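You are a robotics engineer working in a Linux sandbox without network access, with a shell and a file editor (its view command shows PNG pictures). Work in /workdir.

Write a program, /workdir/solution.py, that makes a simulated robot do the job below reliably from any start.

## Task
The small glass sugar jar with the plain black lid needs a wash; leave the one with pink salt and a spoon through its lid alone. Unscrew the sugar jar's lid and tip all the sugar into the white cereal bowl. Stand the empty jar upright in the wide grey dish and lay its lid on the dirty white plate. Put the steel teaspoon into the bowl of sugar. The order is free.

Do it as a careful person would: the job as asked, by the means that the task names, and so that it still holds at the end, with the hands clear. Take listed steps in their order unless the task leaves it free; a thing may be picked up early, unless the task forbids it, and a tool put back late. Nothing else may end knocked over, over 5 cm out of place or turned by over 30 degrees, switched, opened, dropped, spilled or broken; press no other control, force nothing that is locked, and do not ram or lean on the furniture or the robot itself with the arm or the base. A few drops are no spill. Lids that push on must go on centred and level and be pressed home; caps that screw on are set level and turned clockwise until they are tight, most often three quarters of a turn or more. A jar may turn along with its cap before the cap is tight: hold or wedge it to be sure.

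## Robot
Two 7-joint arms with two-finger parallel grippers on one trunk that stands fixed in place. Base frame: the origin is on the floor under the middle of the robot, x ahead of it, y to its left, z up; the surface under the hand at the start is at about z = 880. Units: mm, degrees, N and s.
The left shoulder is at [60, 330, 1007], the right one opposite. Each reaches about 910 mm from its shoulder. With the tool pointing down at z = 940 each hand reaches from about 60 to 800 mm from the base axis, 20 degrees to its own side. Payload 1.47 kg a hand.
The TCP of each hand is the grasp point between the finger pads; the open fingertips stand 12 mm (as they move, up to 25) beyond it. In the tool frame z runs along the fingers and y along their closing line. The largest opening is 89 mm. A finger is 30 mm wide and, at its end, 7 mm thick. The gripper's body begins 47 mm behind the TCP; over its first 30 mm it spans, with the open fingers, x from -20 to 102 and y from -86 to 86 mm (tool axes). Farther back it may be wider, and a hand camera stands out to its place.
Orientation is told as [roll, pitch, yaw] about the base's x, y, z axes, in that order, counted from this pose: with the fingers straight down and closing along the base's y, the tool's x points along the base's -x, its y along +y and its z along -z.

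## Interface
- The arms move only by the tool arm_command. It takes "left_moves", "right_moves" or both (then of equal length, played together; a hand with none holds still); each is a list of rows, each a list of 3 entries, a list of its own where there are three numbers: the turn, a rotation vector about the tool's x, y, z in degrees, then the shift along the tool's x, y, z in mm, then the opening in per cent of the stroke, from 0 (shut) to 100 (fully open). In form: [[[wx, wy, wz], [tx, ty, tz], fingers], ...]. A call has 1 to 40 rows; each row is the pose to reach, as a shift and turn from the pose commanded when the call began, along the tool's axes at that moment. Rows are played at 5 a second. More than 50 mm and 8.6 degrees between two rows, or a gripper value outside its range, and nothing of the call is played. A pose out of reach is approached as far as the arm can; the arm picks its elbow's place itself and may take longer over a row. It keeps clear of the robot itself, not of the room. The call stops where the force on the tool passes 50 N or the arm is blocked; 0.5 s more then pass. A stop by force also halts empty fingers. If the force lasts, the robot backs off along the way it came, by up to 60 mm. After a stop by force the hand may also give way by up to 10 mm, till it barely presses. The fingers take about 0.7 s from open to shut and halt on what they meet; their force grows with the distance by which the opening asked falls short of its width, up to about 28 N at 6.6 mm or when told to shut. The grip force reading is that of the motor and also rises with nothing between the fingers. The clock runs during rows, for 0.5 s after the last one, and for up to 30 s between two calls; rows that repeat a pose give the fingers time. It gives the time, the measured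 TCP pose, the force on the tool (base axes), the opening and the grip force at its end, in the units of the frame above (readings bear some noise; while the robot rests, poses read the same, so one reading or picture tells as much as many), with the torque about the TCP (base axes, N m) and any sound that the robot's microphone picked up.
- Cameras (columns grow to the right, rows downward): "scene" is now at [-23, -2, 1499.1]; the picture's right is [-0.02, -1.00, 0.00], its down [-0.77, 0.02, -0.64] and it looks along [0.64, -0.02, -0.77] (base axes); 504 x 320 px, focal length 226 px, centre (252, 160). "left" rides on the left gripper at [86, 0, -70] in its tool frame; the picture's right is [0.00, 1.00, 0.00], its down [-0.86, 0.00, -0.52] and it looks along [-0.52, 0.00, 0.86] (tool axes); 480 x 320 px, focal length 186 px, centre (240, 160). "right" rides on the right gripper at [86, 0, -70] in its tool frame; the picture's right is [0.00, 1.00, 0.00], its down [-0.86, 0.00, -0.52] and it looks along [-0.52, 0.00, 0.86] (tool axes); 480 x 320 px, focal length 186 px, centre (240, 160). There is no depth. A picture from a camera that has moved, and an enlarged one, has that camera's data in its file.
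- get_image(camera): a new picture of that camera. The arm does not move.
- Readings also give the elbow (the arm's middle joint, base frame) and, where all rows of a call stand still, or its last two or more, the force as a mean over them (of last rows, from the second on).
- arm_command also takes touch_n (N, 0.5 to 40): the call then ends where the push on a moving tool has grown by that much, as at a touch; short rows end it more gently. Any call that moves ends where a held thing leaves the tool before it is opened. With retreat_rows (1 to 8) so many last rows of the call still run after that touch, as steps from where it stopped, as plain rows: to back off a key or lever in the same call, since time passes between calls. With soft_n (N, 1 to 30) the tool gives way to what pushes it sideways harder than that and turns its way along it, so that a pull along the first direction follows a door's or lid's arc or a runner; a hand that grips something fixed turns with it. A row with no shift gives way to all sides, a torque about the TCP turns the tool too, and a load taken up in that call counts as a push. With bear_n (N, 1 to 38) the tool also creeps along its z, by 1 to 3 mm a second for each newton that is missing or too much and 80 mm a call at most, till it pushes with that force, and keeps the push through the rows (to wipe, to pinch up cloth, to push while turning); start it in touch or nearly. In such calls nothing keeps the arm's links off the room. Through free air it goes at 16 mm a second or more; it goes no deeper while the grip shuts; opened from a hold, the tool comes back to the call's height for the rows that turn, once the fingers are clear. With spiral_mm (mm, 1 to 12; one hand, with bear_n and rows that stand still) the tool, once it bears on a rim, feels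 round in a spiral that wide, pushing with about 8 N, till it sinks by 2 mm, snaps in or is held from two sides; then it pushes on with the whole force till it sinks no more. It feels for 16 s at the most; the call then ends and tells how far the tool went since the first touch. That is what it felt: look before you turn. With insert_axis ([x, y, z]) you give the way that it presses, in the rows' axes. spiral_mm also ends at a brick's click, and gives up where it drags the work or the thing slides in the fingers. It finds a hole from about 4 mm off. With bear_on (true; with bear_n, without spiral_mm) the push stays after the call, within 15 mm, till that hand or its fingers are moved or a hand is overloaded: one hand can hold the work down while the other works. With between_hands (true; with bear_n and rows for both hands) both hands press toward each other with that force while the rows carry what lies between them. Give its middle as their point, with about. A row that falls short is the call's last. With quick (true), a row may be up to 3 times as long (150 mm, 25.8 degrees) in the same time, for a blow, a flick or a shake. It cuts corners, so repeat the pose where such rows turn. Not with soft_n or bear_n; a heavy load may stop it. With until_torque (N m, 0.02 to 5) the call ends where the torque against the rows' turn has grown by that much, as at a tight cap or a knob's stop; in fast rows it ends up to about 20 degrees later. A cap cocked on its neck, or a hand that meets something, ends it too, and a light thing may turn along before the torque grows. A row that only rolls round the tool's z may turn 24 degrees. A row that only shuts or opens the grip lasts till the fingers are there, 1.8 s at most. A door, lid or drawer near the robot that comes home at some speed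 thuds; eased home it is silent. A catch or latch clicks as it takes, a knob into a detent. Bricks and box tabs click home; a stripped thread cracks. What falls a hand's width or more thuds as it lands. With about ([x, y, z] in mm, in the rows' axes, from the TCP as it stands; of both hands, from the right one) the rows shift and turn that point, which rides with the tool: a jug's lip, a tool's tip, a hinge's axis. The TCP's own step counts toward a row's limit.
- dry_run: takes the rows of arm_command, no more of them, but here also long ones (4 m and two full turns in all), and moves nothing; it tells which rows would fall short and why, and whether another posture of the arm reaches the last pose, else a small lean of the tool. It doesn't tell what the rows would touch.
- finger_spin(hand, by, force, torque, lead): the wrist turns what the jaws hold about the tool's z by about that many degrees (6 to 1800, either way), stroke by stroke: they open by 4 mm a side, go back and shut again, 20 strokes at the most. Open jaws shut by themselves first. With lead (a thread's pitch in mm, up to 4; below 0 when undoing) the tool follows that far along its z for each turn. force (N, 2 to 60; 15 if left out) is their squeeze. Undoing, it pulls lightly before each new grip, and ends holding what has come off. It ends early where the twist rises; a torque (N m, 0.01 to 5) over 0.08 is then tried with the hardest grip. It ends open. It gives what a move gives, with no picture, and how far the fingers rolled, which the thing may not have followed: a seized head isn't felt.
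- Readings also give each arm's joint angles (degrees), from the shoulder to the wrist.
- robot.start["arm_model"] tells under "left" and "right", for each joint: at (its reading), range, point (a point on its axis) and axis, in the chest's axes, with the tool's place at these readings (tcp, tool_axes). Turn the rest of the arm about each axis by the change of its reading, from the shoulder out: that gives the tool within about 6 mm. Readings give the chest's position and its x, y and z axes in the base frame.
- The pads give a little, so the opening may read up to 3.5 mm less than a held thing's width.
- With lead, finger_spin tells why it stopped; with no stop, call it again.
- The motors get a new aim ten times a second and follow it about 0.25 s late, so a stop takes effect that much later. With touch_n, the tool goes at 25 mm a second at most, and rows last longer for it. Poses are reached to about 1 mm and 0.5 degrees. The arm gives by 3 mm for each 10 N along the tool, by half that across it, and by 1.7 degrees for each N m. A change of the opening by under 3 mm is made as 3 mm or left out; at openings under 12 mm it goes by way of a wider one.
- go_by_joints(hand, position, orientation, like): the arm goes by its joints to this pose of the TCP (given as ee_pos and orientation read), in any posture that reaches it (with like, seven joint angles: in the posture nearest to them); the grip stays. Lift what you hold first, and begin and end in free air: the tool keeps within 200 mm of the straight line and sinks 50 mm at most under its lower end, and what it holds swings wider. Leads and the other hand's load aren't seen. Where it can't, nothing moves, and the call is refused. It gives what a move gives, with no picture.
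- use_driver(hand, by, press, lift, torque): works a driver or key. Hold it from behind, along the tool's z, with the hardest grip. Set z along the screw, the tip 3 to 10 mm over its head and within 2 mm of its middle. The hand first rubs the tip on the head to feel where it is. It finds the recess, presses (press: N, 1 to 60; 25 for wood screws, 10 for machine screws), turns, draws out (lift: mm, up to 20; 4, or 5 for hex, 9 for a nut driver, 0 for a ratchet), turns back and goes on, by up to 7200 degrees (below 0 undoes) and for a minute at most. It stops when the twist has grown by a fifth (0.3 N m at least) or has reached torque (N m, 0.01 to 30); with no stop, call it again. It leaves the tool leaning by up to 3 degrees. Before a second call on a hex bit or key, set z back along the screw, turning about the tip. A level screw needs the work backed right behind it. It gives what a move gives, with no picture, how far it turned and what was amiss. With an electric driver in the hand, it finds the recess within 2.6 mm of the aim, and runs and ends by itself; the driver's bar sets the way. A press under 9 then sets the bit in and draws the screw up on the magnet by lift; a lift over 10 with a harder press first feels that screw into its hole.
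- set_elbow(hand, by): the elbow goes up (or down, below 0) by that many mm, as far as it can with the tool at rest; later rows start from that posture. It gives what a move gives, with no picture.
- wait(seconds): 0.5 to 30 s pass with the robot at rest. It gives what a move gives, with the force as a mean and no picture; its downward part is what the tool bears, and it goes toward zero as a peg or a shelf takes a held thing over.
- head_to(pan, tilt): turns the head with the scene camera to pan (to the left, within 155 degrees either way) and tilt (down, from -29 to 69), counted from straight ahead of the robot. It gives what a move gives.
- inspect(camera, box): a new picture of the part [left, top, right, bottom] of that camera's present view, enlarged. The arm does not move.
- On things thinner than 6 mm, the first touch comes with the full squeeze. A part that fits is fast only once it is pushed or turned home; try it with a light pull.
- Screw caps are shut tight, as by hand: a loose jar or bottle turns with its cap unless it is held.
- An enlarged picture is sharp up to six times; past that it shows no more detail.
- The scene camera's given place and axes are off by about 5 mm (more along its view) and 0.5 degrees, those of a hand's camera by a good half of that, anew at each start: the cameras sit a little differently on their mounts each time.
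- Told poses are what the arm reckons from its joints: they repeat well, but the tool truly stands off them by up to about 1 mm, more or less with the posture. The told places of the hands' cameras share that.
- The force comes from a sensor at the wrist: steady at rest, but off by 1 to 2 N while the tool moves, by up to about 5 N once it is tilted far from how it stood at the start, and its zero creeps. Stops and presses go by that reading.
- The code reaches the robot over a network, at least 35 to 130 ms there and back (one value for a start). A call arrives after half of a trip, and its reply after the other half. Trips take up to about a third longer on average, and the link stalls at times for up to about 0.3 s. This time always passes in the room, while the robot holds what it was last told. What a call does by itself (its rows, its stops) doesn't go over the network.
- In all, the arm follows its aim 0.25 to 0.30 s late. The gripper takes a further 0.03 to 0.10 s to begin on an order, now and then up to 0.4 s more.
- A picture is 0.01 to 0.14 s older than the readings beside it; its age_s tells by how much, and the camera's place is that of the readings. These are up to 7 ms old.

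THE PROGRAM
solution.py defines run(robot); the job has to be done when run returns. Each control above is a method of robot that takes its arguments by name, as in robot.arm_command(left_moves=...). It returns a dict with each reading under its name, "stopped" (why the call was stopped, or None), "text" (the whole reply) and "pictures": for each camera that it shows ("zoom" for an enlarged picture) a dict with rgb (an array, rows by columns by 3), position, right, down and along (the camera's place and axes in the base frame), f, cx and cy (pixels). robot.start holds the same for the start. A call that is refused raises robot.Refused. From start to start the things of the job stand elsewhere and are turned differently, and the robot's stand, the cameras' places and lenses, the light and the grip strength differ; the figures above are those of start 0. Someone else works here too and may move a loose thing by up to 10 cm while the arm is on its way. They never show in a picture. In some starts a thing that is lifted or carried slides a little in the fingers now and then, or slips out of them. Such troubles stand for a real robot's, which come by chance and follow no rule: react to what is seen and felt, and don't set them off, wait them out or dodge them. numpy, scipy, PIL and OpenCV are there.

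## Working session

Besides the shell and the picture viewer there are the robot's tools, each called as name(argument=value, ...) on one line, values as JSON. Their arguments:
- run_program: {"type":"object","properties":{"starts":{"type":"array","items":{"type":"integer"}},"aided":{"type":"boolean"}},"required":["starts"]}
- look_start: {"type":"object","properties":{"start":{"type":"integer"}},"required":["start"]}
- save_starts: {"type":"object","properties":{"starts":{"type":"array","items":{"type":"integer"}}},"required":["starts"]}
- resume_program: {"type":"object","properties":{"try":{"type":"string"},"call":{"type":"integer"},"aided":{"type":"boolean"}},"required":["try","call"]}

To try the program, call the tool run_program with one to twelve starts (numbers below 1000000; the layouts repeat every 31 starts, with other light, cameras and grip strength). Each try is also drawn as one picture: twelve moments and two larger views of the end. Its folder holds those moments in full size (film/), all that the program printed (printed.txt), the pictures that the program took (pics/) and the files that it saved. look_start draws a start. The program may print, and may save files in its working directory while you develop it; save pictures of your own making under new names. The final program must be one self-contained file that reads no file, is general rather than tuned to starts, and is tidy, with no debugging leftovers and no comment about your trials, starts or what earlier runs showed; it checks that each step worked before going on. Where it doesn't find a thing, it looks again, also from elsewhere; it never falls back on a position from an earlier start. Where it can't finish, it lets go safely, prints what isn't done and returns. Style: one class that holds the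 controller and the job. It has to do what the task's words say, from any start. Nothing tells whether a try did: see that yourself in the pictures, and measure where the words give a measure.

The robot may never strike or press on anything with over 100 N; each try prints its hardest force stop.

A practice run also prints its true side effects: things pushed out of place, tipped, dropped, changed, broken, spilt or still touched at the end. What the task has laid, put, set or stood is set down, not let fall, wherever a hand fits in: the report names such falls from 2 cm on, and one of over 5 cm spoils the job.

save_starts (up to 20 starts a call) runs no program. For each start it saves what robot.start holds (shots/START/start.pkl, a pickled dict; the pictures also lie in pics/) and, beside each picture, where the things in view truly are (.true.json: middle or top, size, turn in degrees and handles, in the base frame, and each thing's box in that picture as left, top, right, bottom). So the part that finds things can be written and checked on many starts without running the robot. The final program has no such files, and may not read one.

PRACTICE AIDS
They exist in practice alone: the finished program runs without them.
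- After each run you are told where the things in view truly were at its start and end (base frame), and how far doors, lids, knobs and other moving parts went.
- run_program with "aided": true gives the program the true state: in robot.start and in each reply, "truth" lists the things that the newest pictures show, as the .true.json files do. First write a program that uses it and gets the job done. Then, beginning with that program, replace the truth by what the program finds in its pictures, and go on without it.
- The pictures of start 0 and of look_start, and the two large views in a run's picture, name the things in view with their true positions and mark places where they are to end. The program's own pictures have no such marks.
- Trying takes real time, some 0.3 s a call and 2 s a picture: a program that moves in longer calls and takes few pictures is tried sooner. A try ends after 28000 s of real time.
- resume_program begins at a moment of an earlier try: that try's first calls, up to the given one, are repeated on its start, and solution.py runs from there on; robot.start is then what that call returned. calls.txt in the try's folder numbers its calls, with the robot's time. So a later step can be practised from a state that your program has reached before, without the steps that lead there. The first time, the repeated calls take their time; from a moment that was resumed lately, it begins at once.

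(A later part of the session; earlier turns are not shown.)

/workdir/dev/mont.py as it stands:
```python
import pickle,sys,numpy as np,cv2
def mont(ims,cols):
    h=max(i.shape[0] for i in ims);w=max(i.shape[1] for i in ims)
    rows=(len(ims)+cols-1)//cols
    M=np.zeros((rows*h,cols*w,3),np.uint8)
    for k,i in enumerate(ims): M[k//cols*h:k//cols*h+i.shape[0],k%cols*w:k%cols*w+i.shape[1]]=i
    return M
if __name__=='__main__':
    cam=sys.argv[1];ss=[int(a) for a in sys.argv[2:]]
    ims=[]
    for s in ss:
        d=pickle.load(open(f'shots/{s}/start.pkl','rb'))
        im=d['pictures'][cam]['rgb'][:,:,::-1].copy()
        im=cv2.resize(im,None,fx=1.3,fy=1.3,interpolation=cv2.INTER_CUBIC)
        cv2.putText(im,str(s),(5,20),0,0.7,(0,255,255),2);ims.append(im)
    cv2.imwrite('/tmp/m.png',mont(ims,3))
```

run_program(starts=[190,191,193,195,196,197,198,199,200,201,203,221])

```text
start 190: the program ran to its end; ended at 276 s after 184 calls; force stops 0; side effects: none; picture: runs/046_start190/film.png
truly, at the start (base frame, mm): sugar jar middle [294.0, -153.0, 932.0], turned -144.0 degrees; cereal bowl middle [476.0, -91.0, 914.0], turned 161.0 degrees; pasta bowl middle [341.0, -376.0, 902.0], turned -102.0 degrees; sugar jar lid middle [294.0, -153.0, 981.0], turned -144.0 degrees; lunch plate middle [547.0, 165.0, 890.0], turned -19.0 degrees; teaspoon middle [623.0, -137.0, 887.0], turned -106.0 degrees; lid middle [530.0, 338.0, 996.0], turned -60.0 degrees
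truly, at the end (base frame, mm): sugar jar middle [342.0, -379.0, 939.0], turned -168.0 degrees; cereal bowl middle [476.0, -91.0, 914.0], turned 161.0 degrees; pasta bowl middle [341.0, -376.0, 902.0], turned -102.0 degrees; sugar jar lid middle [553.0, 170.0, 896.0], turned -169.0 degrees; lunch plate middle [547.0, 165.0, 890.0], turned -19.0 degrees; teaspoon middle [453.0, -83.0, 927.0], turned -7.0 degrees; lid middle [530.0, 338.0, 996.0], turned -60.0 degrees; steel pot clip middle [705.0, -687.0, 1259.0], turned -90.0 degrees; juice box middle [530.0, 338.0, 939.0], turned -60.0 degrees
truly, parts that move: toaster browning dial turns from 0 (shut) to 250 (open) degrees: 100 at the start, 100 to 100 on the way, 100 at the end; toaster lever slides from 0 (shut) to 76 (open) mm: -0 at the start, -0 to -0 on the way, -0 at the end; tea drawer slides from 0 (shut) to 420 (open) mm: 0 at the start, 0 to 0 on the way, 0 at the end; cutlery drawer slides from 0 (shut) to 420 (open) mm: 0 at the start, 0 to 0 on the way, 0 at the end; kettle switch turns from 0 (shut) to 14 (open) degrees: 0 at the start, 0 to 0 on the way, 0 at the end; kettle lid turns from 0 (shut) to 82 (open) degrees: -0 at the start, -0 to -0 on the way, -0 at the end; utensil drawer slides from 0 (shut) to 420 (open) mm: 0 at the start, 0 to 0 on the way, 0 at the end; spray bottle trigger turns from 0 (shut) to 20 (open) degrees: -0 at the start, -0 to -0 on the way, -0 at the end

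start 191: the program ran to its end; ended at 278 s after 188 calls; force stops 0; side effects: none; picture: runs/046_start191/film.png
truly, at the start (base frame, mm): sugar jar middle [468.0, -6.0, 932.0], turned -95.0 degrees; cereal bowl middle [628.0, 11.0, 914.0], turned 7.0 degrees; pasta bowl middle [451.0, -431.0, 902.0], turned -11.0 degrees; sugar jar lid middle [468.0, -6.0, 981.0], turned -95.0 degrees; lunch plate middle [705.0, 250.0, 890.0], turned -90.0 degrees; teaspoon middle [700.0, -147.0, 887.0], turned 29.0 degrees; lid middle [630.0, 388.0, 996.0], turned -60.0 degrees
truly, at the end (base frame, mm): sugar jar middle [449.0, -432.0, 939.0], turned -152.0 degrees; cereal bowl middle [628.0, 11.0, 914.0], turned 7.0 degrees; pasta bowl middle [451.0, -431.0, 902.0], turned -11.0 degrees; sugar jar lid middle [707.0, 249.0, 896.0], turned 70.0 degrees; lunch plate middle [705.0, 250.0, 890.0], turned -90.0 degrees; teaspoon middle [644.0, 31.0, 926.0], turned -132.0 degrees; lid middle [630.0, 388.0, 996.0], turned -60.0 degrees
truly, parts that move: tea drawer slides from 0 (shut) to 420 (open) mm: 0 at the start, 0 to 0 on the way, 0 at the end; kettle switch turns from 0 (shut) to 14 (open) degrees: 0 at the start, 0 to 0 on the way, 0 at the end; toaster browning dial turns from 0 (shut) to 250 (open) degrees: 100 at the start, 100 to 100 on the way, 100 at the end; kettle lid turns from 0 (shut) to 82 (open) degrees: -0 at the start, -0 to -0 on the way, -0 at the end; toaster lever slides from 0 (shut) to 76 (open) mm: -0 at the start, -0 to -0 on the way, -0 at the end; cutlery drawer slides from 0 (shut) to 420 (open) mm: 0 at the start, 0 to 0 on the way, 0 at the end; utensil drawer slides from 0 (shut) to 420 (open) mm: 0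 at the start, 0 to 0 on the way, 0 at the end; spray bottle trigger turns from 0 (shut) to 20 (open) degrees: -0 at the start, -0 to -0 on the way, -0 at the end

start 193: the program ran to its end; ended at 272 s after 187 calls; force stops 0; side effects: none; picture: runs/046_start193/film.png
truly, at the start (base frame, mm): sugar jar middle [551.0, 94.0, 932.0], turned 50.0 degrees; cereal bowl middle [458.0, 313.0, 914.0], turned 42.0 degrees; pasta bowl middle [470.0, -270.0, 902.0], turned -90.0 degrees; sugar jar lid middle [551.0, 94.0, 981.0], turned 50.0 degrees; lunch plate middle [725.0, 236.0, 890.0], turned 0.0 degrees; teaspoon middle [717.0, -32.0, 887.0], turned 157.0 degrees
truly, at the end (base frame, mm): sugar jar middle [467.0, -265.0, 939.0], turned 29.0 degrees; cereal bowl middle [458.0, 313.0, 914.0], turned 42.0 degrees; pasta bowl middle [470.0, -270.0, 902.0], turned -90.0 degrees; sugar jar lid middle [722.0, 238.0, 896.0], turned 150.0 degrees; lunch plate middle [725.0, 236.0, 890.0], turned 0.0 degrees; teaspoon middle [482.0, 320.0, 927.0], turned -159.0 degrees; lid middle [630.0, 488.0, 996.0], turned -60.0 degrees
truly, parts that move: tea drawer slides from 0 (shut) to 420 (open) mm: 0 at the start, 0 to 0 on the way, 0 at the end; kettle switch turns from 0 (shut) to 14 (open) degrees: 0 at the start, 0 to 0 on the way, 0 at the end; kettle lid turns from 0 (shut) to 82 (open) degrees: -0 at the start, -0 to -0 on the way, -0 at the end; toaster browning dial turns from 0 (shut) to 250 (open) degrees: 100 at the start, 100 to 100 on the way, 100 at the end; cutlery drawer slides from 0 (shut) to 420 (open) mm: 0 at the start, 0 to 0 on the way, 0 at the end; utensil drawer slides from 0 (shut) to 420 (open) mm: 0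 at the start, 0 to 0 on the way, 0 at the end; spray bottle trigger turns from 0 (shut) to 20 (open) degrees: -0 at the start, -0 to -0 on the way, -0 at the end; toaster lever slides from 0 (shut) to 76 (open) mm: -0 at the start, -0 to -0 on the way, -0 at the end

start 195: the program ran to its end; ended at 334 s after 235 calls; force stops 0; side effects: none; picture: runs/046_start195/film.png
truly, at the start (base frame, mm): sugar jar middle [482.0, -200.0, 932.0], turned 88.0 degrees; cereal bowl middle [577.0, 52.0, 914.0], turned -88.0 degrees; pasta bowl middle [498.0, -588.0, 902.0], turned 145.0 degrees; sugar jar lid middle [482.0, -200.0, 981.0], turned 88.0 degrees; lunch plate middle [705.0, 250.0, 890.0], turned -90.0 degrees; teaspoon middle [745.0, -77.0, 887.0], turned -126.0 degrees
truly, at the end (base frame, mm): sugar jar middle [516.0, -587.0, 939.0], turned -47.0 degrees; cereal bowl middle [577.0, 52.0, 914.0], turned -88.0 degrees; pasta bowl middle [498.0, -588.0, 902.0], turned 146.0 degrees; sugar jar lid middle [703.0, 251.0, 896.0], turned 180.0 degrees; lunch plate middle [705.0, 250.0, 890.0], turned -90.0 degrees; teaspoon middle [579.0, 77.0, 927.0], turned -93.0 degrees; lid middle [630.0, 388.0, 996.0], turned -60.0 degrees
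truly, parts that move: cutlery drawer slides from 0 (shut) to 420 (open) mm: 0 at the start, 0 to 0 on the way, 0 at the end; tea drawer slides from 0 (shut) to 420 (open) mm: 0 at the start, 0 to 0 on the way, 0 at the end; kettle switch turns from 0 (shut) to 14 (open) degrees: 0 at the start, 0 to 0 on the way, 0 at the end; kettle lid turns from 0 (shut) to 82 (open) degrees: -0 at the start, -0 to -0 on the way, -0 at the end; toaster browning dial turns from 0 (shut) to 250 (open) degrees: 100 at the start, 100 to 100 on the way, 100 at the end; toaster lever slides from 0 (shut) to 76 (open) mm: -0 at the start, -0 to -0 on the way, -0 at the end; toaster cancel button slides from 0 (shut) to 2 (open) mm: -0 at the start, -0 to -0 on the way, -0 at the end; utensil drawer slides from 0 (shut) to 420 (open) mm: 0 at the start, 0 to 0 on the way, 0 at the end
Trouble: the jar slipped out of the right hand.

start 196: the program ran to its end; ended at 269 s after 186 calls; force stops 0; side effects: none; picture: runs/046_start196/film.png
truly, at the start (base frame, mm): sugar jar middle [528.0, 34.0, 932.0], turned 84.0 degrees; cereal bowl middle [465.0, 253.0, 914.0], turned -170.0 degrees; pasta bowl middle [441.0, -250.0, 902.0], turned 86.0 degrees; sugar jar lid middle [528.0, 34.0, 981.0], turned 84.0 degrees; lunch plate middle [697.0, 277.0, 890.0], turned -86.0 degrees; teaspoon middle [656.0, -24.0, 887.0], turned -58.0 degrees
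truly, at the end (base frame, mm): sugar jar middle [446.0, -261.0, 939.0], turned 67.0 degrees; cereal bowl middle [465.0, 253.0, 914.0], turned -170.0 degrees; pasta bowl middle [441.0, -250.0, 902.0], turned 86.0 degrees; sugar jar lid middle [694.0, 281.0, 896.0], turned 126.0 degrees; lunch plate middle [697.0, 277.0, 890.0], turned -86.0 degrees; teaspoon middle [470.0, 277.0, 927.0], turned -100.0 degrees; lid middle [630.0, 438.0, 996.0], turned -60.0 degrees
truly, parts that move: tea drawer slides from 0 (shut) to 420 (open) mm: 0 at the start, 0 to 0 on the way, 0 at the end; kettle switch turns from 0 (shut) to 14 (open) degrees: 0 at the start, 0 to 0 on the way, 0 at the end; kettle lid turns from 0 (shut) to 82 (open) degrees: -0 at the start, -0 to -0 on the way, -0 at the end; toaster browning dial turns from 0 (shut) to 250 (open) degrees: 100 at the start, 100 to 100 on the way, 100 at the end; toaster lever slides from 0 (shut) to 76 (open) mm: -0 at the start, -0 to -0 on the way, -0 at the end; cutlery drawer slides from 0 (shut) to 420 (open) mm: 0 at the start, 0 to 0 on the way, 0 at the end; utensil drawer slides from 0 (shut) to 420 (open) mm: 0 at the start, 0 to 0 on the way, 0 at the end

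start 197: the program ran to its end; ended at 298 s after 196 calls; force stops 0; side effects: none; picture: runs/046_start197/film.png
truly, at the start (base frame, mm): sugar jar middle [362.0, -35.0, 932.0], turned 79.0 degrees; cereal bowl middle [384.0, 145.0, 914.0], turned -107.0 degrees; pasta bowl middle [479.0, -575.0, 902.0], turned 175.0 degrees; sugar jar lid middle [362.0, -35.0, 981.0], turned 79.0 degrees; lunch plate middle [625.0, 172.0, 890.0], turned -179.0 degrees; teaspoon middle [677.0, -82.0, 887.0], turned 63.0 degrees; lid middle [580.0, 338.0, 996.0], turned -60.0 degrees; juice box middle [580.0, 338.0, 939.0], turned -60.0 degrees
truly, at the end (base frame, mm): sugar jar middle [482.0, -574.0, 939.0], turned -7.0 degrees; cereal bowl middle [384.0, 145.0, 914.0], turned -107.0 degrees; pasta bowl middle [479.0, -575.0, 902.0], turned 175.0 degrees; sugar jar lid middle [627.0, 175.0, 896.0], turned -94.0 degrees; lunch plate middle [625.0, 172.0, 890.0], turned -179.0 degrees; teaspoon middle [393.0, 170.0, 927.0], turned -107.0 degrees; lid middle [580.0, 338.0, 996.0], turned -60.0 degrees
truly, parts that move: toaster browning dial turns from 0 (shut) to 250 (open) degrees: 100 at the start, 100 to 100 on the way, 100 at the end; tea drawer slides from 0 (shut) to 420 (open) mm: 0 at the start, 0 to 0 on the way, 0 at the end; kettle switch turns from 0 (shut) to 14 (open) degrees: 0 at the start, 0 to 0 on the way, 0 at the end; kettle lid turns from 0 (shut) to 82 (open) degrees: -0 at the start, -0 to -0 on the way, -0 at the end; toaster lever slides from 0 (shut) to 76 (open) mm: -0 at the start, -0 to -0 on the way, -0 at the end; cutlery drawer slides from 0 (shut) to 420 (open) mm: 0 at the start, 0 to 0 on the way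, 0 at the end; utensil drawer slides from 0 (shut) to 420 (open) mm: 0 at the start, 0 to 0 on the way, 0 at the end; spray bottle trigger turns from 0 (shut) to 20 (open) degrees: -0 at the start, -0 to -0 on the way, -0 at the end

start 198: the program ran to its end; ended at 296 s after 206 calls; force stops 0; side effects: none; picture: runs/046_start198/film.png
truly, at the start (base frame, mm): sugar jar middle [562.0, -144.0, 932.0], turned 143.0 degrees; cereal bowl middle [520.0, 16.0, 914.0], turned 161.0 degrees; pasta bowl middle [470.0, -370.0, 902.0], turned -90.0 degrees; sugar jar lid middle [562.0, -144.0, 981.0], turned 143.0 degrees; lunch plate middle [705.0, 250.0, 890.0], turned -90.0 degrees; teaspoon middle [680.0, -163.0, 887.0], turned -130.0 degrees
truly, at the end (base frame, mm): sugar jar middle [472.0, -373.0, 939.0], turned 138.0 degrees; cereal bowl middle [520.0, 16.0, 914.0], turned 161.0 degrees; pasta bowl middle [470.0, -370.0, 902.0], turned -90.0 degrees; sugar jar lid middle [708.0, 249.0, 896.0], turned 19.0 degrees; lunch plate middle [705.0, 250.0, 890.0], turned -90.0 degrees; teaspoon middle [499.0, 29.0, 927.0], turned -36.0 degrees; lid middle [630.0, 388.0, 996.0], turned -60.0 degrees
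truly, parts that move: toaster browning dial turns from 0 (shut) to 250 (open) degrees: 100 at the start, 100 to 100 on the way, 100 at the end; kettle lid turns from 0 (shut) to 82 (open) degrees: -0 at the start, -0 to -0 on the way, -0 at the end; toaster lever slides from 0 (shut) to 76 (open) mm: -0 at the start, -0 to -0 on the way, -0 at the end; kettle switch turns from 0 (shut) to 14 (open) degrees: 0 at the start, 0 to 0 on the way, 0 at the end; tea drawer slides from 0 (shut) to 420 (open) mm: 0 at the start, 0 to 0 on the way, 0 at the end; spray bottle trigger turns from 0 (shut) to 20 (open) degrees: -0 at the start, -0 to -0 on the way, -0 at the end; cutlery drawer slides from 0 (shut) to 420 (open) mm: 0 at the start, 0 to 0 on the way, 0 at the end; utensil drawer slides from 0 (shut) to 420 (open) mm: 0 at the start, 0 to 0 on the way, 0 at the end

start 199: the program ran to its end; ended at 284 s after 190 calls; force stops 0; side effects: none; picture: runs/046_start199/film.png
truly, at the start (base frame, mm): sugar jar middle [439.0, -113.0, 932.0], turned -142.0 degrees; cereal bowl middle [713.0, -53.0, 914.0], turned 44.0 degrees; pasta bowl middle [495.0, -548.0, 902.0], turned 12.0 degrees; sugar jar lid middle [439.0, -113.0, 981.0], turned -142.0 degrees; lunch plate middle [755.0, 200.0, 890.0], turned -90.0 degrees; teaspoon middle [758.0, -219.0, 887.0], turned 178.0 degrees
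truly, at the end (base frame, mm): sugar jar middle [492.0, -554.0, 939.0], turned 143.0 degrees; cereal bowl middle [713.0, -53.0, 914.0], turned 44.0 degrees; pasta bowl middle [495.0, -548.0, 902.0], turned 12.0 degrees; sugar jar lid middle [752.0, 196.0, 896.0], turned 82.0 degrees; lunch plate middle [755.0, 200.0, 890.0], turned -90.0 degrees; teaspoon middle [735.0, -67.0, 929.0], turned 145.0 degrees
truly, parts that move: tea drawer slides from 0 (shut) to 420 (open) mm: 0 at the start, 0 to 0 on the way, 0 at the end; kettle switch turns from 0 (shut) to 14 (open) degrees: 0 at the start, 0 to 0 on the way, 0 at the end; toaster browning dial turns from 0 (shut) to 250 (open) degrees: 100 at the start, 100 to 100 on the way, 100 at the end; kettle lid turns from 0 (shut) to 82 (open) degrees: -0 at the start, -0 to -0 on the way, -0 at the end; toaster lever slides from 0 (shut) to 76 (open) mm: -0 at the start, -0 to -0 on the way, -0 at the end; spray bottle trigger turns from 0 (shut) to 20 (open) degrees: -0 at the start, -0 to -0 on the way, -0 at the end; cutlery drawer slides from 0 (shut) to 420 (open) mm: 0 at the start, 0 to 0 on the way, 0 at the end; utensil drawer slides from 0 (shut) to 420 (open) mm: 0 at the start, 0 to 0 on the way, 0 at the end

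start 200: the program ran to its end; ended at 282 s after 191 calls; force stops 0; side effects: none; picture: runs/046_start200/film.png
truly, at the start (base frame, mm): sugar jar middle [388.0, -167.0, 932.0], turned -59.0 degrees; cereal bowl middle [385.0, 221.0, 914.0], turned -131.0 degrees; pasta bowl middle [358.0, -464.0, 902.0], turned -85.0 degrees; sugar jar lid middle [388.0, -167.0, 981.0], turned -59.0 degrees; lunch plate middle [605.0, 250.0, 890.0], turned -90.0 degrees; teaspoon middle [531.0, -22.0, 887.0], turned -105.0 degrees; sponge middle [550.0, -355.0, 896.0]; plastic beaker middle [645.0, -454.0, 977.0], turned -90.0 degrees; plastic beaker middle [645.0, -454.0, 943.0], turned -90.0 degrees
truly, at the end (base frame, mm): sugar jar middle [362.0, -459.0, 939.0], turned -110.0 degrees; cereal bowl middle [385.0, 221.0, 914.0], turned -131.0 degrees; pasta bowl middle [358.0, -464.0, 902.0], turned -85.0 degrees; sugar jar lid middle [604.0, 255.0, 896.0], turned 107.0 degrees; lunch plate middle [605.0, 250.0, 890.0], turned -90.0 degrees; teaspoon middle [366.0, 238.0, 926.0], turned -37.0 degrees; lid middle [530.0, 388.0, 996.0], turned -60.0 degrees; steel pot clip middle [705.0, -637.0, 1259.0], turned -90.0 degrees; frother plunger middle [705.0, -664.0, 1232.0], turned -90.0 degrees; juice box middle [530.0, 388.0, 939.0], turned -60.0 degrees
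truly, parts that move: toaster browning dial turns from 0 (shut) to 250 (open) degrees: 100 at the start, 100 to 100 on the way, 100 at the end; kettle lid turns from 0 (shut) to 82 (open) degrees: -0 at the start, -0 to -0 on the way, -0 at the end; toaster lever slides from 0 (shut) to 76 (open) mm: -0 at the start, -0 to -0 on the way, -0 at the end; cutlery drawer slides from 0 (shut) to 420 (open) mm: 0 at the start, 0 to 0 on the way, 0 at the end; tea drawer slides from 0 (shut) to 420 (open) mm: 0 at the start, 0 to 0 on the way, 0 at the end; kettle switch turns from 0 (shut) to 14 (open) degrees: 0 at the start, 0 to 0 on the way, 0 at the end; utensil drawer slides from 0 (shut) to 420 (open) mm: 0 at the start, 0 to 0 on the way, 0 at the end

start 201: the program ran to its end; ended at 275 s after 190 calls; force stops 0; side effects: none; picture: runs/046_start201/film.png
truly, at the start (base frame, mm): sugar jar middle [421.0, -80.0, 932.0], turned 146.0 degrees; cereal bowl middle [687.0, -86.0, 914.0], turned 69.0 degrees; pasta bowl middle [457.0, -436.0, 902.0], turned 6.0 degrees; sugar jar lid middle [421.0, -80.0, 981.0], turned 146.0 degrees; lunch plate middle [604.0, 153.0, 890.0], turned -92.0 degrees; teaspoon middle [639.0, -233.0, 887.0], turned 167.0 degrees; lid middle [630.0, 338.0, 996.0], turned -60.0 degrees
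truly, at the end (base frame, mm): sugar jar middle [461.0, -434.0, 939.0], turned 109.0 degrees; cereal bowl middle [687.0, -86.0, 914.0], turned 69.0 degrees; pasta bowl middle [457.0, -436.0, 902.0], turned 6.0 degrees; sugar jar lid middle [603.0, 150.0, 896.0], turned 167.0 degrees; lunch plate middle [604.0, 153.0, 890.0], turned -91.0 degrees; teaspoon middle [695.0, -60.0, 927.0], turned -108.0 degrees; lid middle [630.0, 338.0, 996.0], turned -60.0 degrees
truly, parts that move: tea drawer slides from 0 (shut) to 420 (open) mm: 0 at the start, 0 to 0 on the way, 0 at the end; kettle switch turns from 0 (shut) to 14 (open) degrees: 0 at the start, 0 to 0 on the way, 0 at the end; toaster lever slides from 0 (shut) to 76 (open) mm: -0 at the start, -0 to -0 on the way, -0 at the end; kettle lid turns from 0 (shut) to 82 (open) degrees: -0 at the start, -0 to -0 on the way, -0 at the end; spray bottle trigger turns from 0 (shut) to 20 (open) degrees: -0 at the start, -0 to -0 on the way, -0 at the end; cutlery drawer slides from 0 (shut) to 420 (open) mm: 0 at the start, 0 to 0 on the way, 0 at the end; utensil drawer slides from 0 (shut) to 420 (open) mm: 0 at the start, 0 to 0 on the way, 0 at the end

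start 203: the program ran to its end; ended at 283 s after 189 calls; force stops 0; side effects: none; picture: runs/046_start203/film.png
truly, at the start (base frame, mm): sugar jar middle [415.0, -138.0, 932.0], turned 96.0 degrees; cereal bowl middle [417.0, 156.0, 914.0], turned 104.0 degrees; pasta bowl middle [450.0, -580.0, 902.0], turned -11.0 degrees; sugar jar lid middle [415.0, -138.0, 981.0], turned 96.0 degrees; lunch plate middle [705.0, 250.0, 890.0], turned -90.0 degrees; teaspoon middle [718.0, -139.0, 887.0], turned 13.0 degrees
truly, at the end (base frame, mm): sugar jar middle [452.0, -580.0, 939.0], turned 19.0 degrees; cereal bowl middle [417.0, 156.0, 914.0], turned 104.0 degrees; pasta bowl middle [450.0, -580.0, 902.0], turned -11.0 degrees; sugar jar lid middle [706.0, 250.0, 896.0], turned 49.0 degrees; lunch plate middle [705.0, 250.0, 890.0], turned -90.0 degrees; teaspoon middle [396.0, 170.0, 926.0], turned -35.0 degrees; lid middle [630.0, 388.0, 996.0], turned -60.0 degrees
truly, parts that move: tea drawer slides from 0 (shut) to 420 (open) mm: 0 at the start, 0 to 0 on the way, 0 at the end; cutlery drawer slides from 0 (shut) to 420 (open) mm: 0 at the start, 0 to 0 on the way, 0 at the end; kettle switch turns from 0 (shut) to 14 (open) degrees: 0 at the start, 0 to 0 on the way, 0 at the end; toaster browning dial turns from 0 (shut) to 250 (open) degrees: 100 at the start, 100 to 100 on the way, 100 at the end; kettle lid turns from 0 (shut) to 82 (open) degrees: -0 at the start, -0 to -0 on the way, -0 at the end; utensil drawer slides from 0 (shut) to 420 (open) mm: 0 at the start, 0 to 0 on the way, 0 at the end; spray bottle trigger turns from 0 (shut) to 20 (open) degrees: -0 at the start, -0 to -0 on the way, -0 at the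 end

start 221: the program ran to its end; ended at 266 s after 186 calls; force stops 0; side effects: none; picture: runs/046_start221/film.png
truly, at the start (base frame, mm): sugar jar middle [294.0, -153.0, 932.0], turned -144.0 degrees; cereal bowl middle [476.0, -91.0, 914.0], turned 161.0 degrees; pasta bowl middle [341.0, -376.0, 902.0], turned -102.0 degrees; sugar jar lid middle [294.0, -153.0, 981.0], turned -144.0 degrees; lunch plate middle [547.0, 165.0, 890.0], turned -19.0 degrees; teaspoon middle [623.0, -137.0, 887.0], turned -106.0 degrees; kettle lid middle [841.0, 115.0, 1095.0], turned to -0.0 degrees (shut 0.0, open 82.0); lid middle [530.0, 338.0, 996.0], turned -60.0 degrees; kettle switch middle [743.0, 63.0, 918.0], turned to 0.0 degrees (shut 0.0, open 14.0); juice box middle [530.0, 338.0, 939.0], turned -60.0 degrees; kettle middle [840.0, 87.0, 994.0], turned -90.0 degrees; mug middle [772.0, -110.0, 927.0], turned 105.0 degrees; tumbler middle [785.0, 265.0, 926.0], turned -90.0 degrees; latte mug middle [775.0, -225.0, 947.0], turned -75.0 degrees; kettle base middle [840.0, 118.0, 891.0], turned -90.0 degrees
truly, at the end (base frame, mm): sugar jar middle [338.0, -380.0, 939.0], turned -173.0 degrees; cereal bowl middle [476.0, -91.0, 914.0], turned 161.0 degrees; pasta bowl middle [341.0, -376.0, 902.0], turned -102.0 degrees; sugar jar lid middle [557.0, 169.0, 896.0], turned -164.0 degrees; lunch plate middle [547.0, 165.0, 890.0], turned -19.0 degrees; teaspoon middle [450.0, -87.0, 928.0], turned -9.0 degrees; lid middle [530.0, 338.0, 996.0], turned -60.0 degrees; juice box middle [530.0, 338.0, 939.0], turned -60.0 degrees; frother plunger middle [705.0, -714.0, 1232.0], turned -90.0 degrees
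truly, parts that move: kettle lid turns from 0 (shut) to 82 (open) degrees: -0 at the start, -0 to -0 on the way, -0 at the end; kettle switch turns from 0 (shut) to 14 (open) degrees: 0 at the start, 0 to 0 on the way, 0 at the end; tea drawer slides from 0 (shut) to 420 (open) mm: 0 at the start, 0 to 0 on the way, 0 at the end; toaster browning dial turns from 0 (shut) to 250 (open) degrees: 100 at the start, 100 to 100 on the way, 100 at the end; toaster lever slides from 0 (shut) to 76 (open) mm: -0 at the start, -0 to -0 on the way, -0 at the end; cutlery drawer slides from 0 (shut) to 420 (open) mm: 0 at the start, 0 to 0 on the way, 0 at the end; utensil drawer slides from 0 (shut) to 420 (open) mm: 0 at the start, 0 to 0 on the way, 0 at the end; spray bottle trigger turns from 0 (shut) to 20 (open) degrees: -0 at the start, -0 to -0 on the way, -0 at the end
```

```bash
cd /workdir; cat dev/ends.py; python dev/ends.py 046 '{"190":[[476,-91],[342,-379]],"191":[[628,11],[449,-432]],"193":[[458,313],[467,-265]],"195":[[577,52],[516,-587]],"196":[[465,253],[446,-261]],"197":[[384,145],[482,-574]],"198":[[520,16],[472,-373]],"199":[[713,-53],[492,-554]],"200":[[385,221],[362,-459]],"201":[[687,-86],[461,-434]],"203":[[417,156],[452,-580]],"221":[[476,-91],[338,-380]]}'
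```

```text
import sys,glob,json,cv2,numpy as np,re,os
run=sys.argv[1]
places=json.loads(sys.argv[2])
tiles=[]
for s,(bowl,jar) in places.items():
    d=f'runs/{run}_start{s}/pics'
    files=sorted(glob.glob(d+'/*.json'))
    row=[]
    for target,z,half,n in ((bowl,900,85,8),(jar,900,70,14)):
        best=None
        for f in files[-n:] if target is bowl else files[-4:]:
            j=json.load(open(f))
            pos=np.array(j['position']);ax=np.array([j[k] for k in('right','down','along')])
            p=ax@(np.r_[target,z]-pos)
            if p[2]<50: continue
            u=j['f']*p[:2]/p[2]+(j['cx'],j['cy'])
            im=cv2.imread(f[:-5]+'.png')
            r=half*j['f']/p[2]
            if not(r*.5<u[0]<im.shape[1]-r*.5 and r*.5<u[1]<im.shape[0]-r*.5): continue
            if best is None or r>best[0]: best=(r,u,im,f)
        if best is None: row.append(np.zeros((210,210,3),np.uint8));continue
        r,u,im,f=best
        M=np.array([[105/r,0,105-u[0]*105/r],[0,105/r,105-u[1]*105/r]])
        t=cv2.warpAffine(im,M,(210,210),flags=cv2.INTER_CUBIC)
        cv2.putText(t,s,(3,14),0,0.5,(0,255,255),1)
        row.append(t)
    tiles.append(np.hstack(row))
while len(tiles)%3: tiles.append(np.zeros_like(tiles[0]))
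cv2.imwrite('/tmp/ends.png',np.vstack([np.hstack(tiles[i:i+3]) for i in range(0,len(tiles),3)]))
```

View /tmp/ends.png

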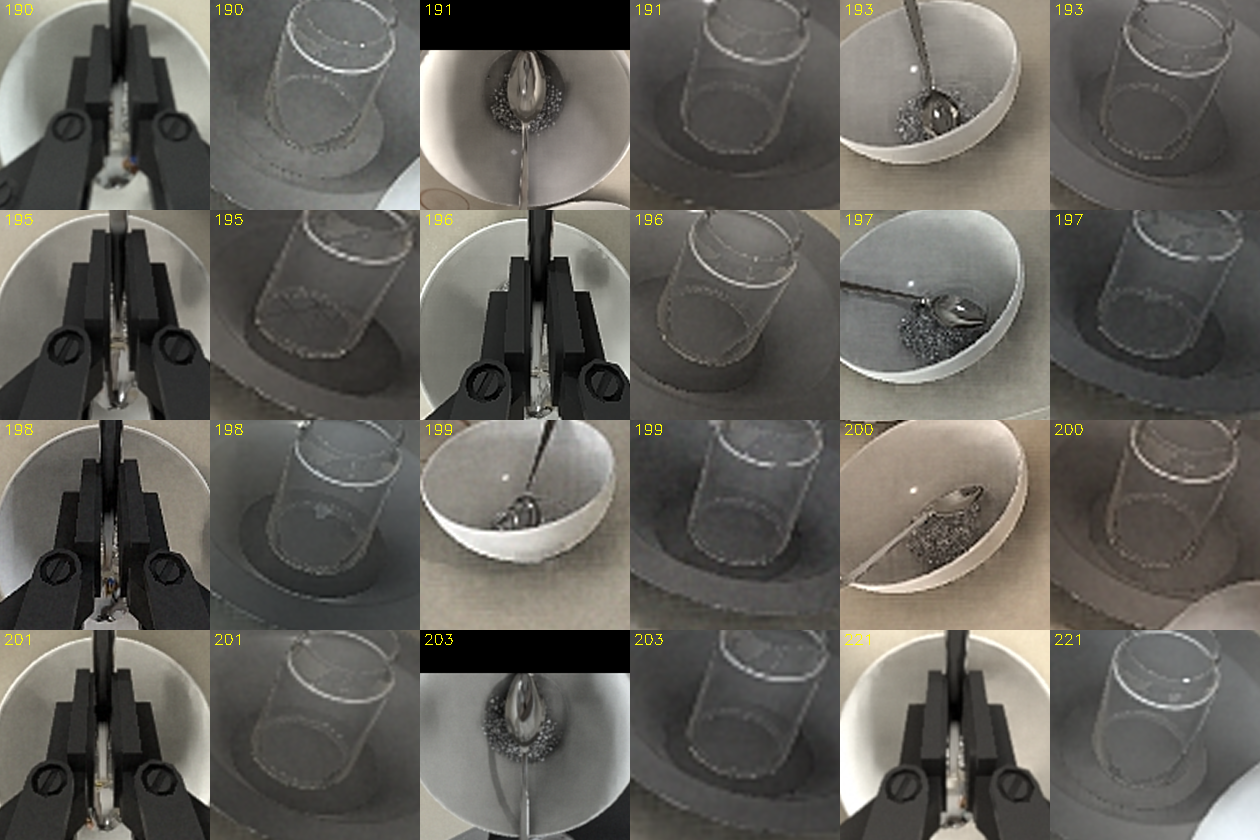

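```bash
cd /workdir && sed -i 's/files\[-n:\] if target is bowl else files\[-4:\]/files[-5:] if target is bowl else files[-4:]/' dev/ends.py && python dev/ends.py 046 '{"190":[[476,-91],[342,-379]],"195":[[577,52],[516,-587]],"196":[[465,253],[446,-261]],"198":[[520,16],[472,-373]],"201":[[687,-86],[461,-434]],"221":[[476,-91],[338,-380]]}'; ls runs/046_start198/pics | grep png | tail -32 | tr '\n' ' '
```

```text
143_scene.png 144_left.png 145_right.png 147_right.png 149_right.png 151_right.png 158_scene.png 159_left.png 160_right.png 162_scene.png 163_left.png 164_right.png 171_scene.png 172_left.png 173_right.png 174_right.png 179_right.png 190_scene.png 191_zoom.png 192_left.png 193_right.png 200_right.png 203_right.png 205_right.png 214_scene.png 215_left.png 216_right.png 222_right.png 228_scene.png 229_zoom.png 230_left.png 231_right.png 
```

View /tmp/ends.png

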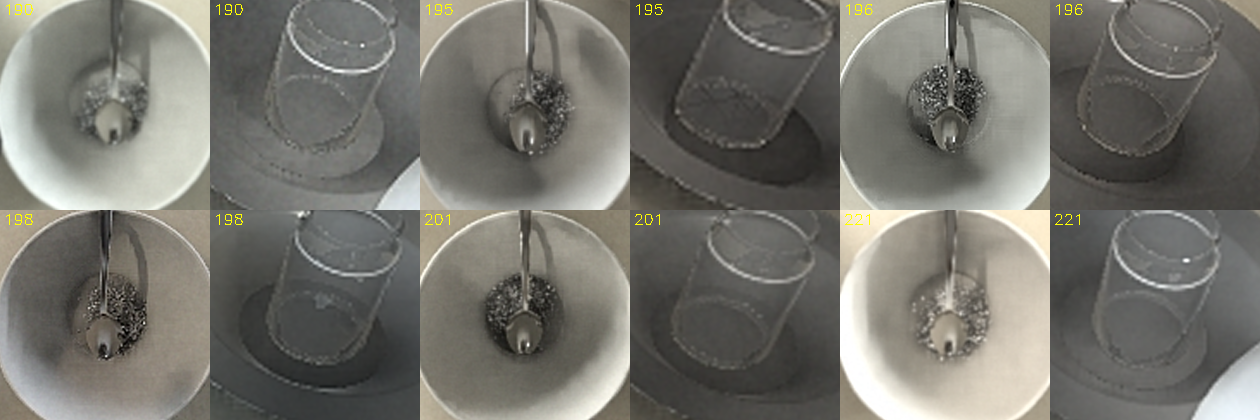

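```bash
cd /workdir && cat dev/v.py | head -20; p=runs/046_start198/pics; python dev/v.py 2 1.5 $p/173_right.png $p/174_right.png $p/179_right.png $p/229_zoom.png
```

```text
import sys,cv2,numpy as np,glob,os
sys.path.insert(0,'/workdir/dev')
from mont import mont
# v.py cols scale files...
cols=int(sys.argv[1]);sc=float(sys.argv[2]);ims=[]
for f in sys.argv[3:]:
    im=cv2.imread(f);im=cv2.resize(im,None,fx=sc,fy=sc,interpolation=cv2.INTER_CUBIC if sc>1 else cv2.INTER_AREA)
    cv2.putText(im,os.path.basename(f)[:-4],(3,14),0,0.5,(0,255,255),1);ims.append(im)
cv2.imwrite('/tmp/m.png',mont(ims,cols))
```

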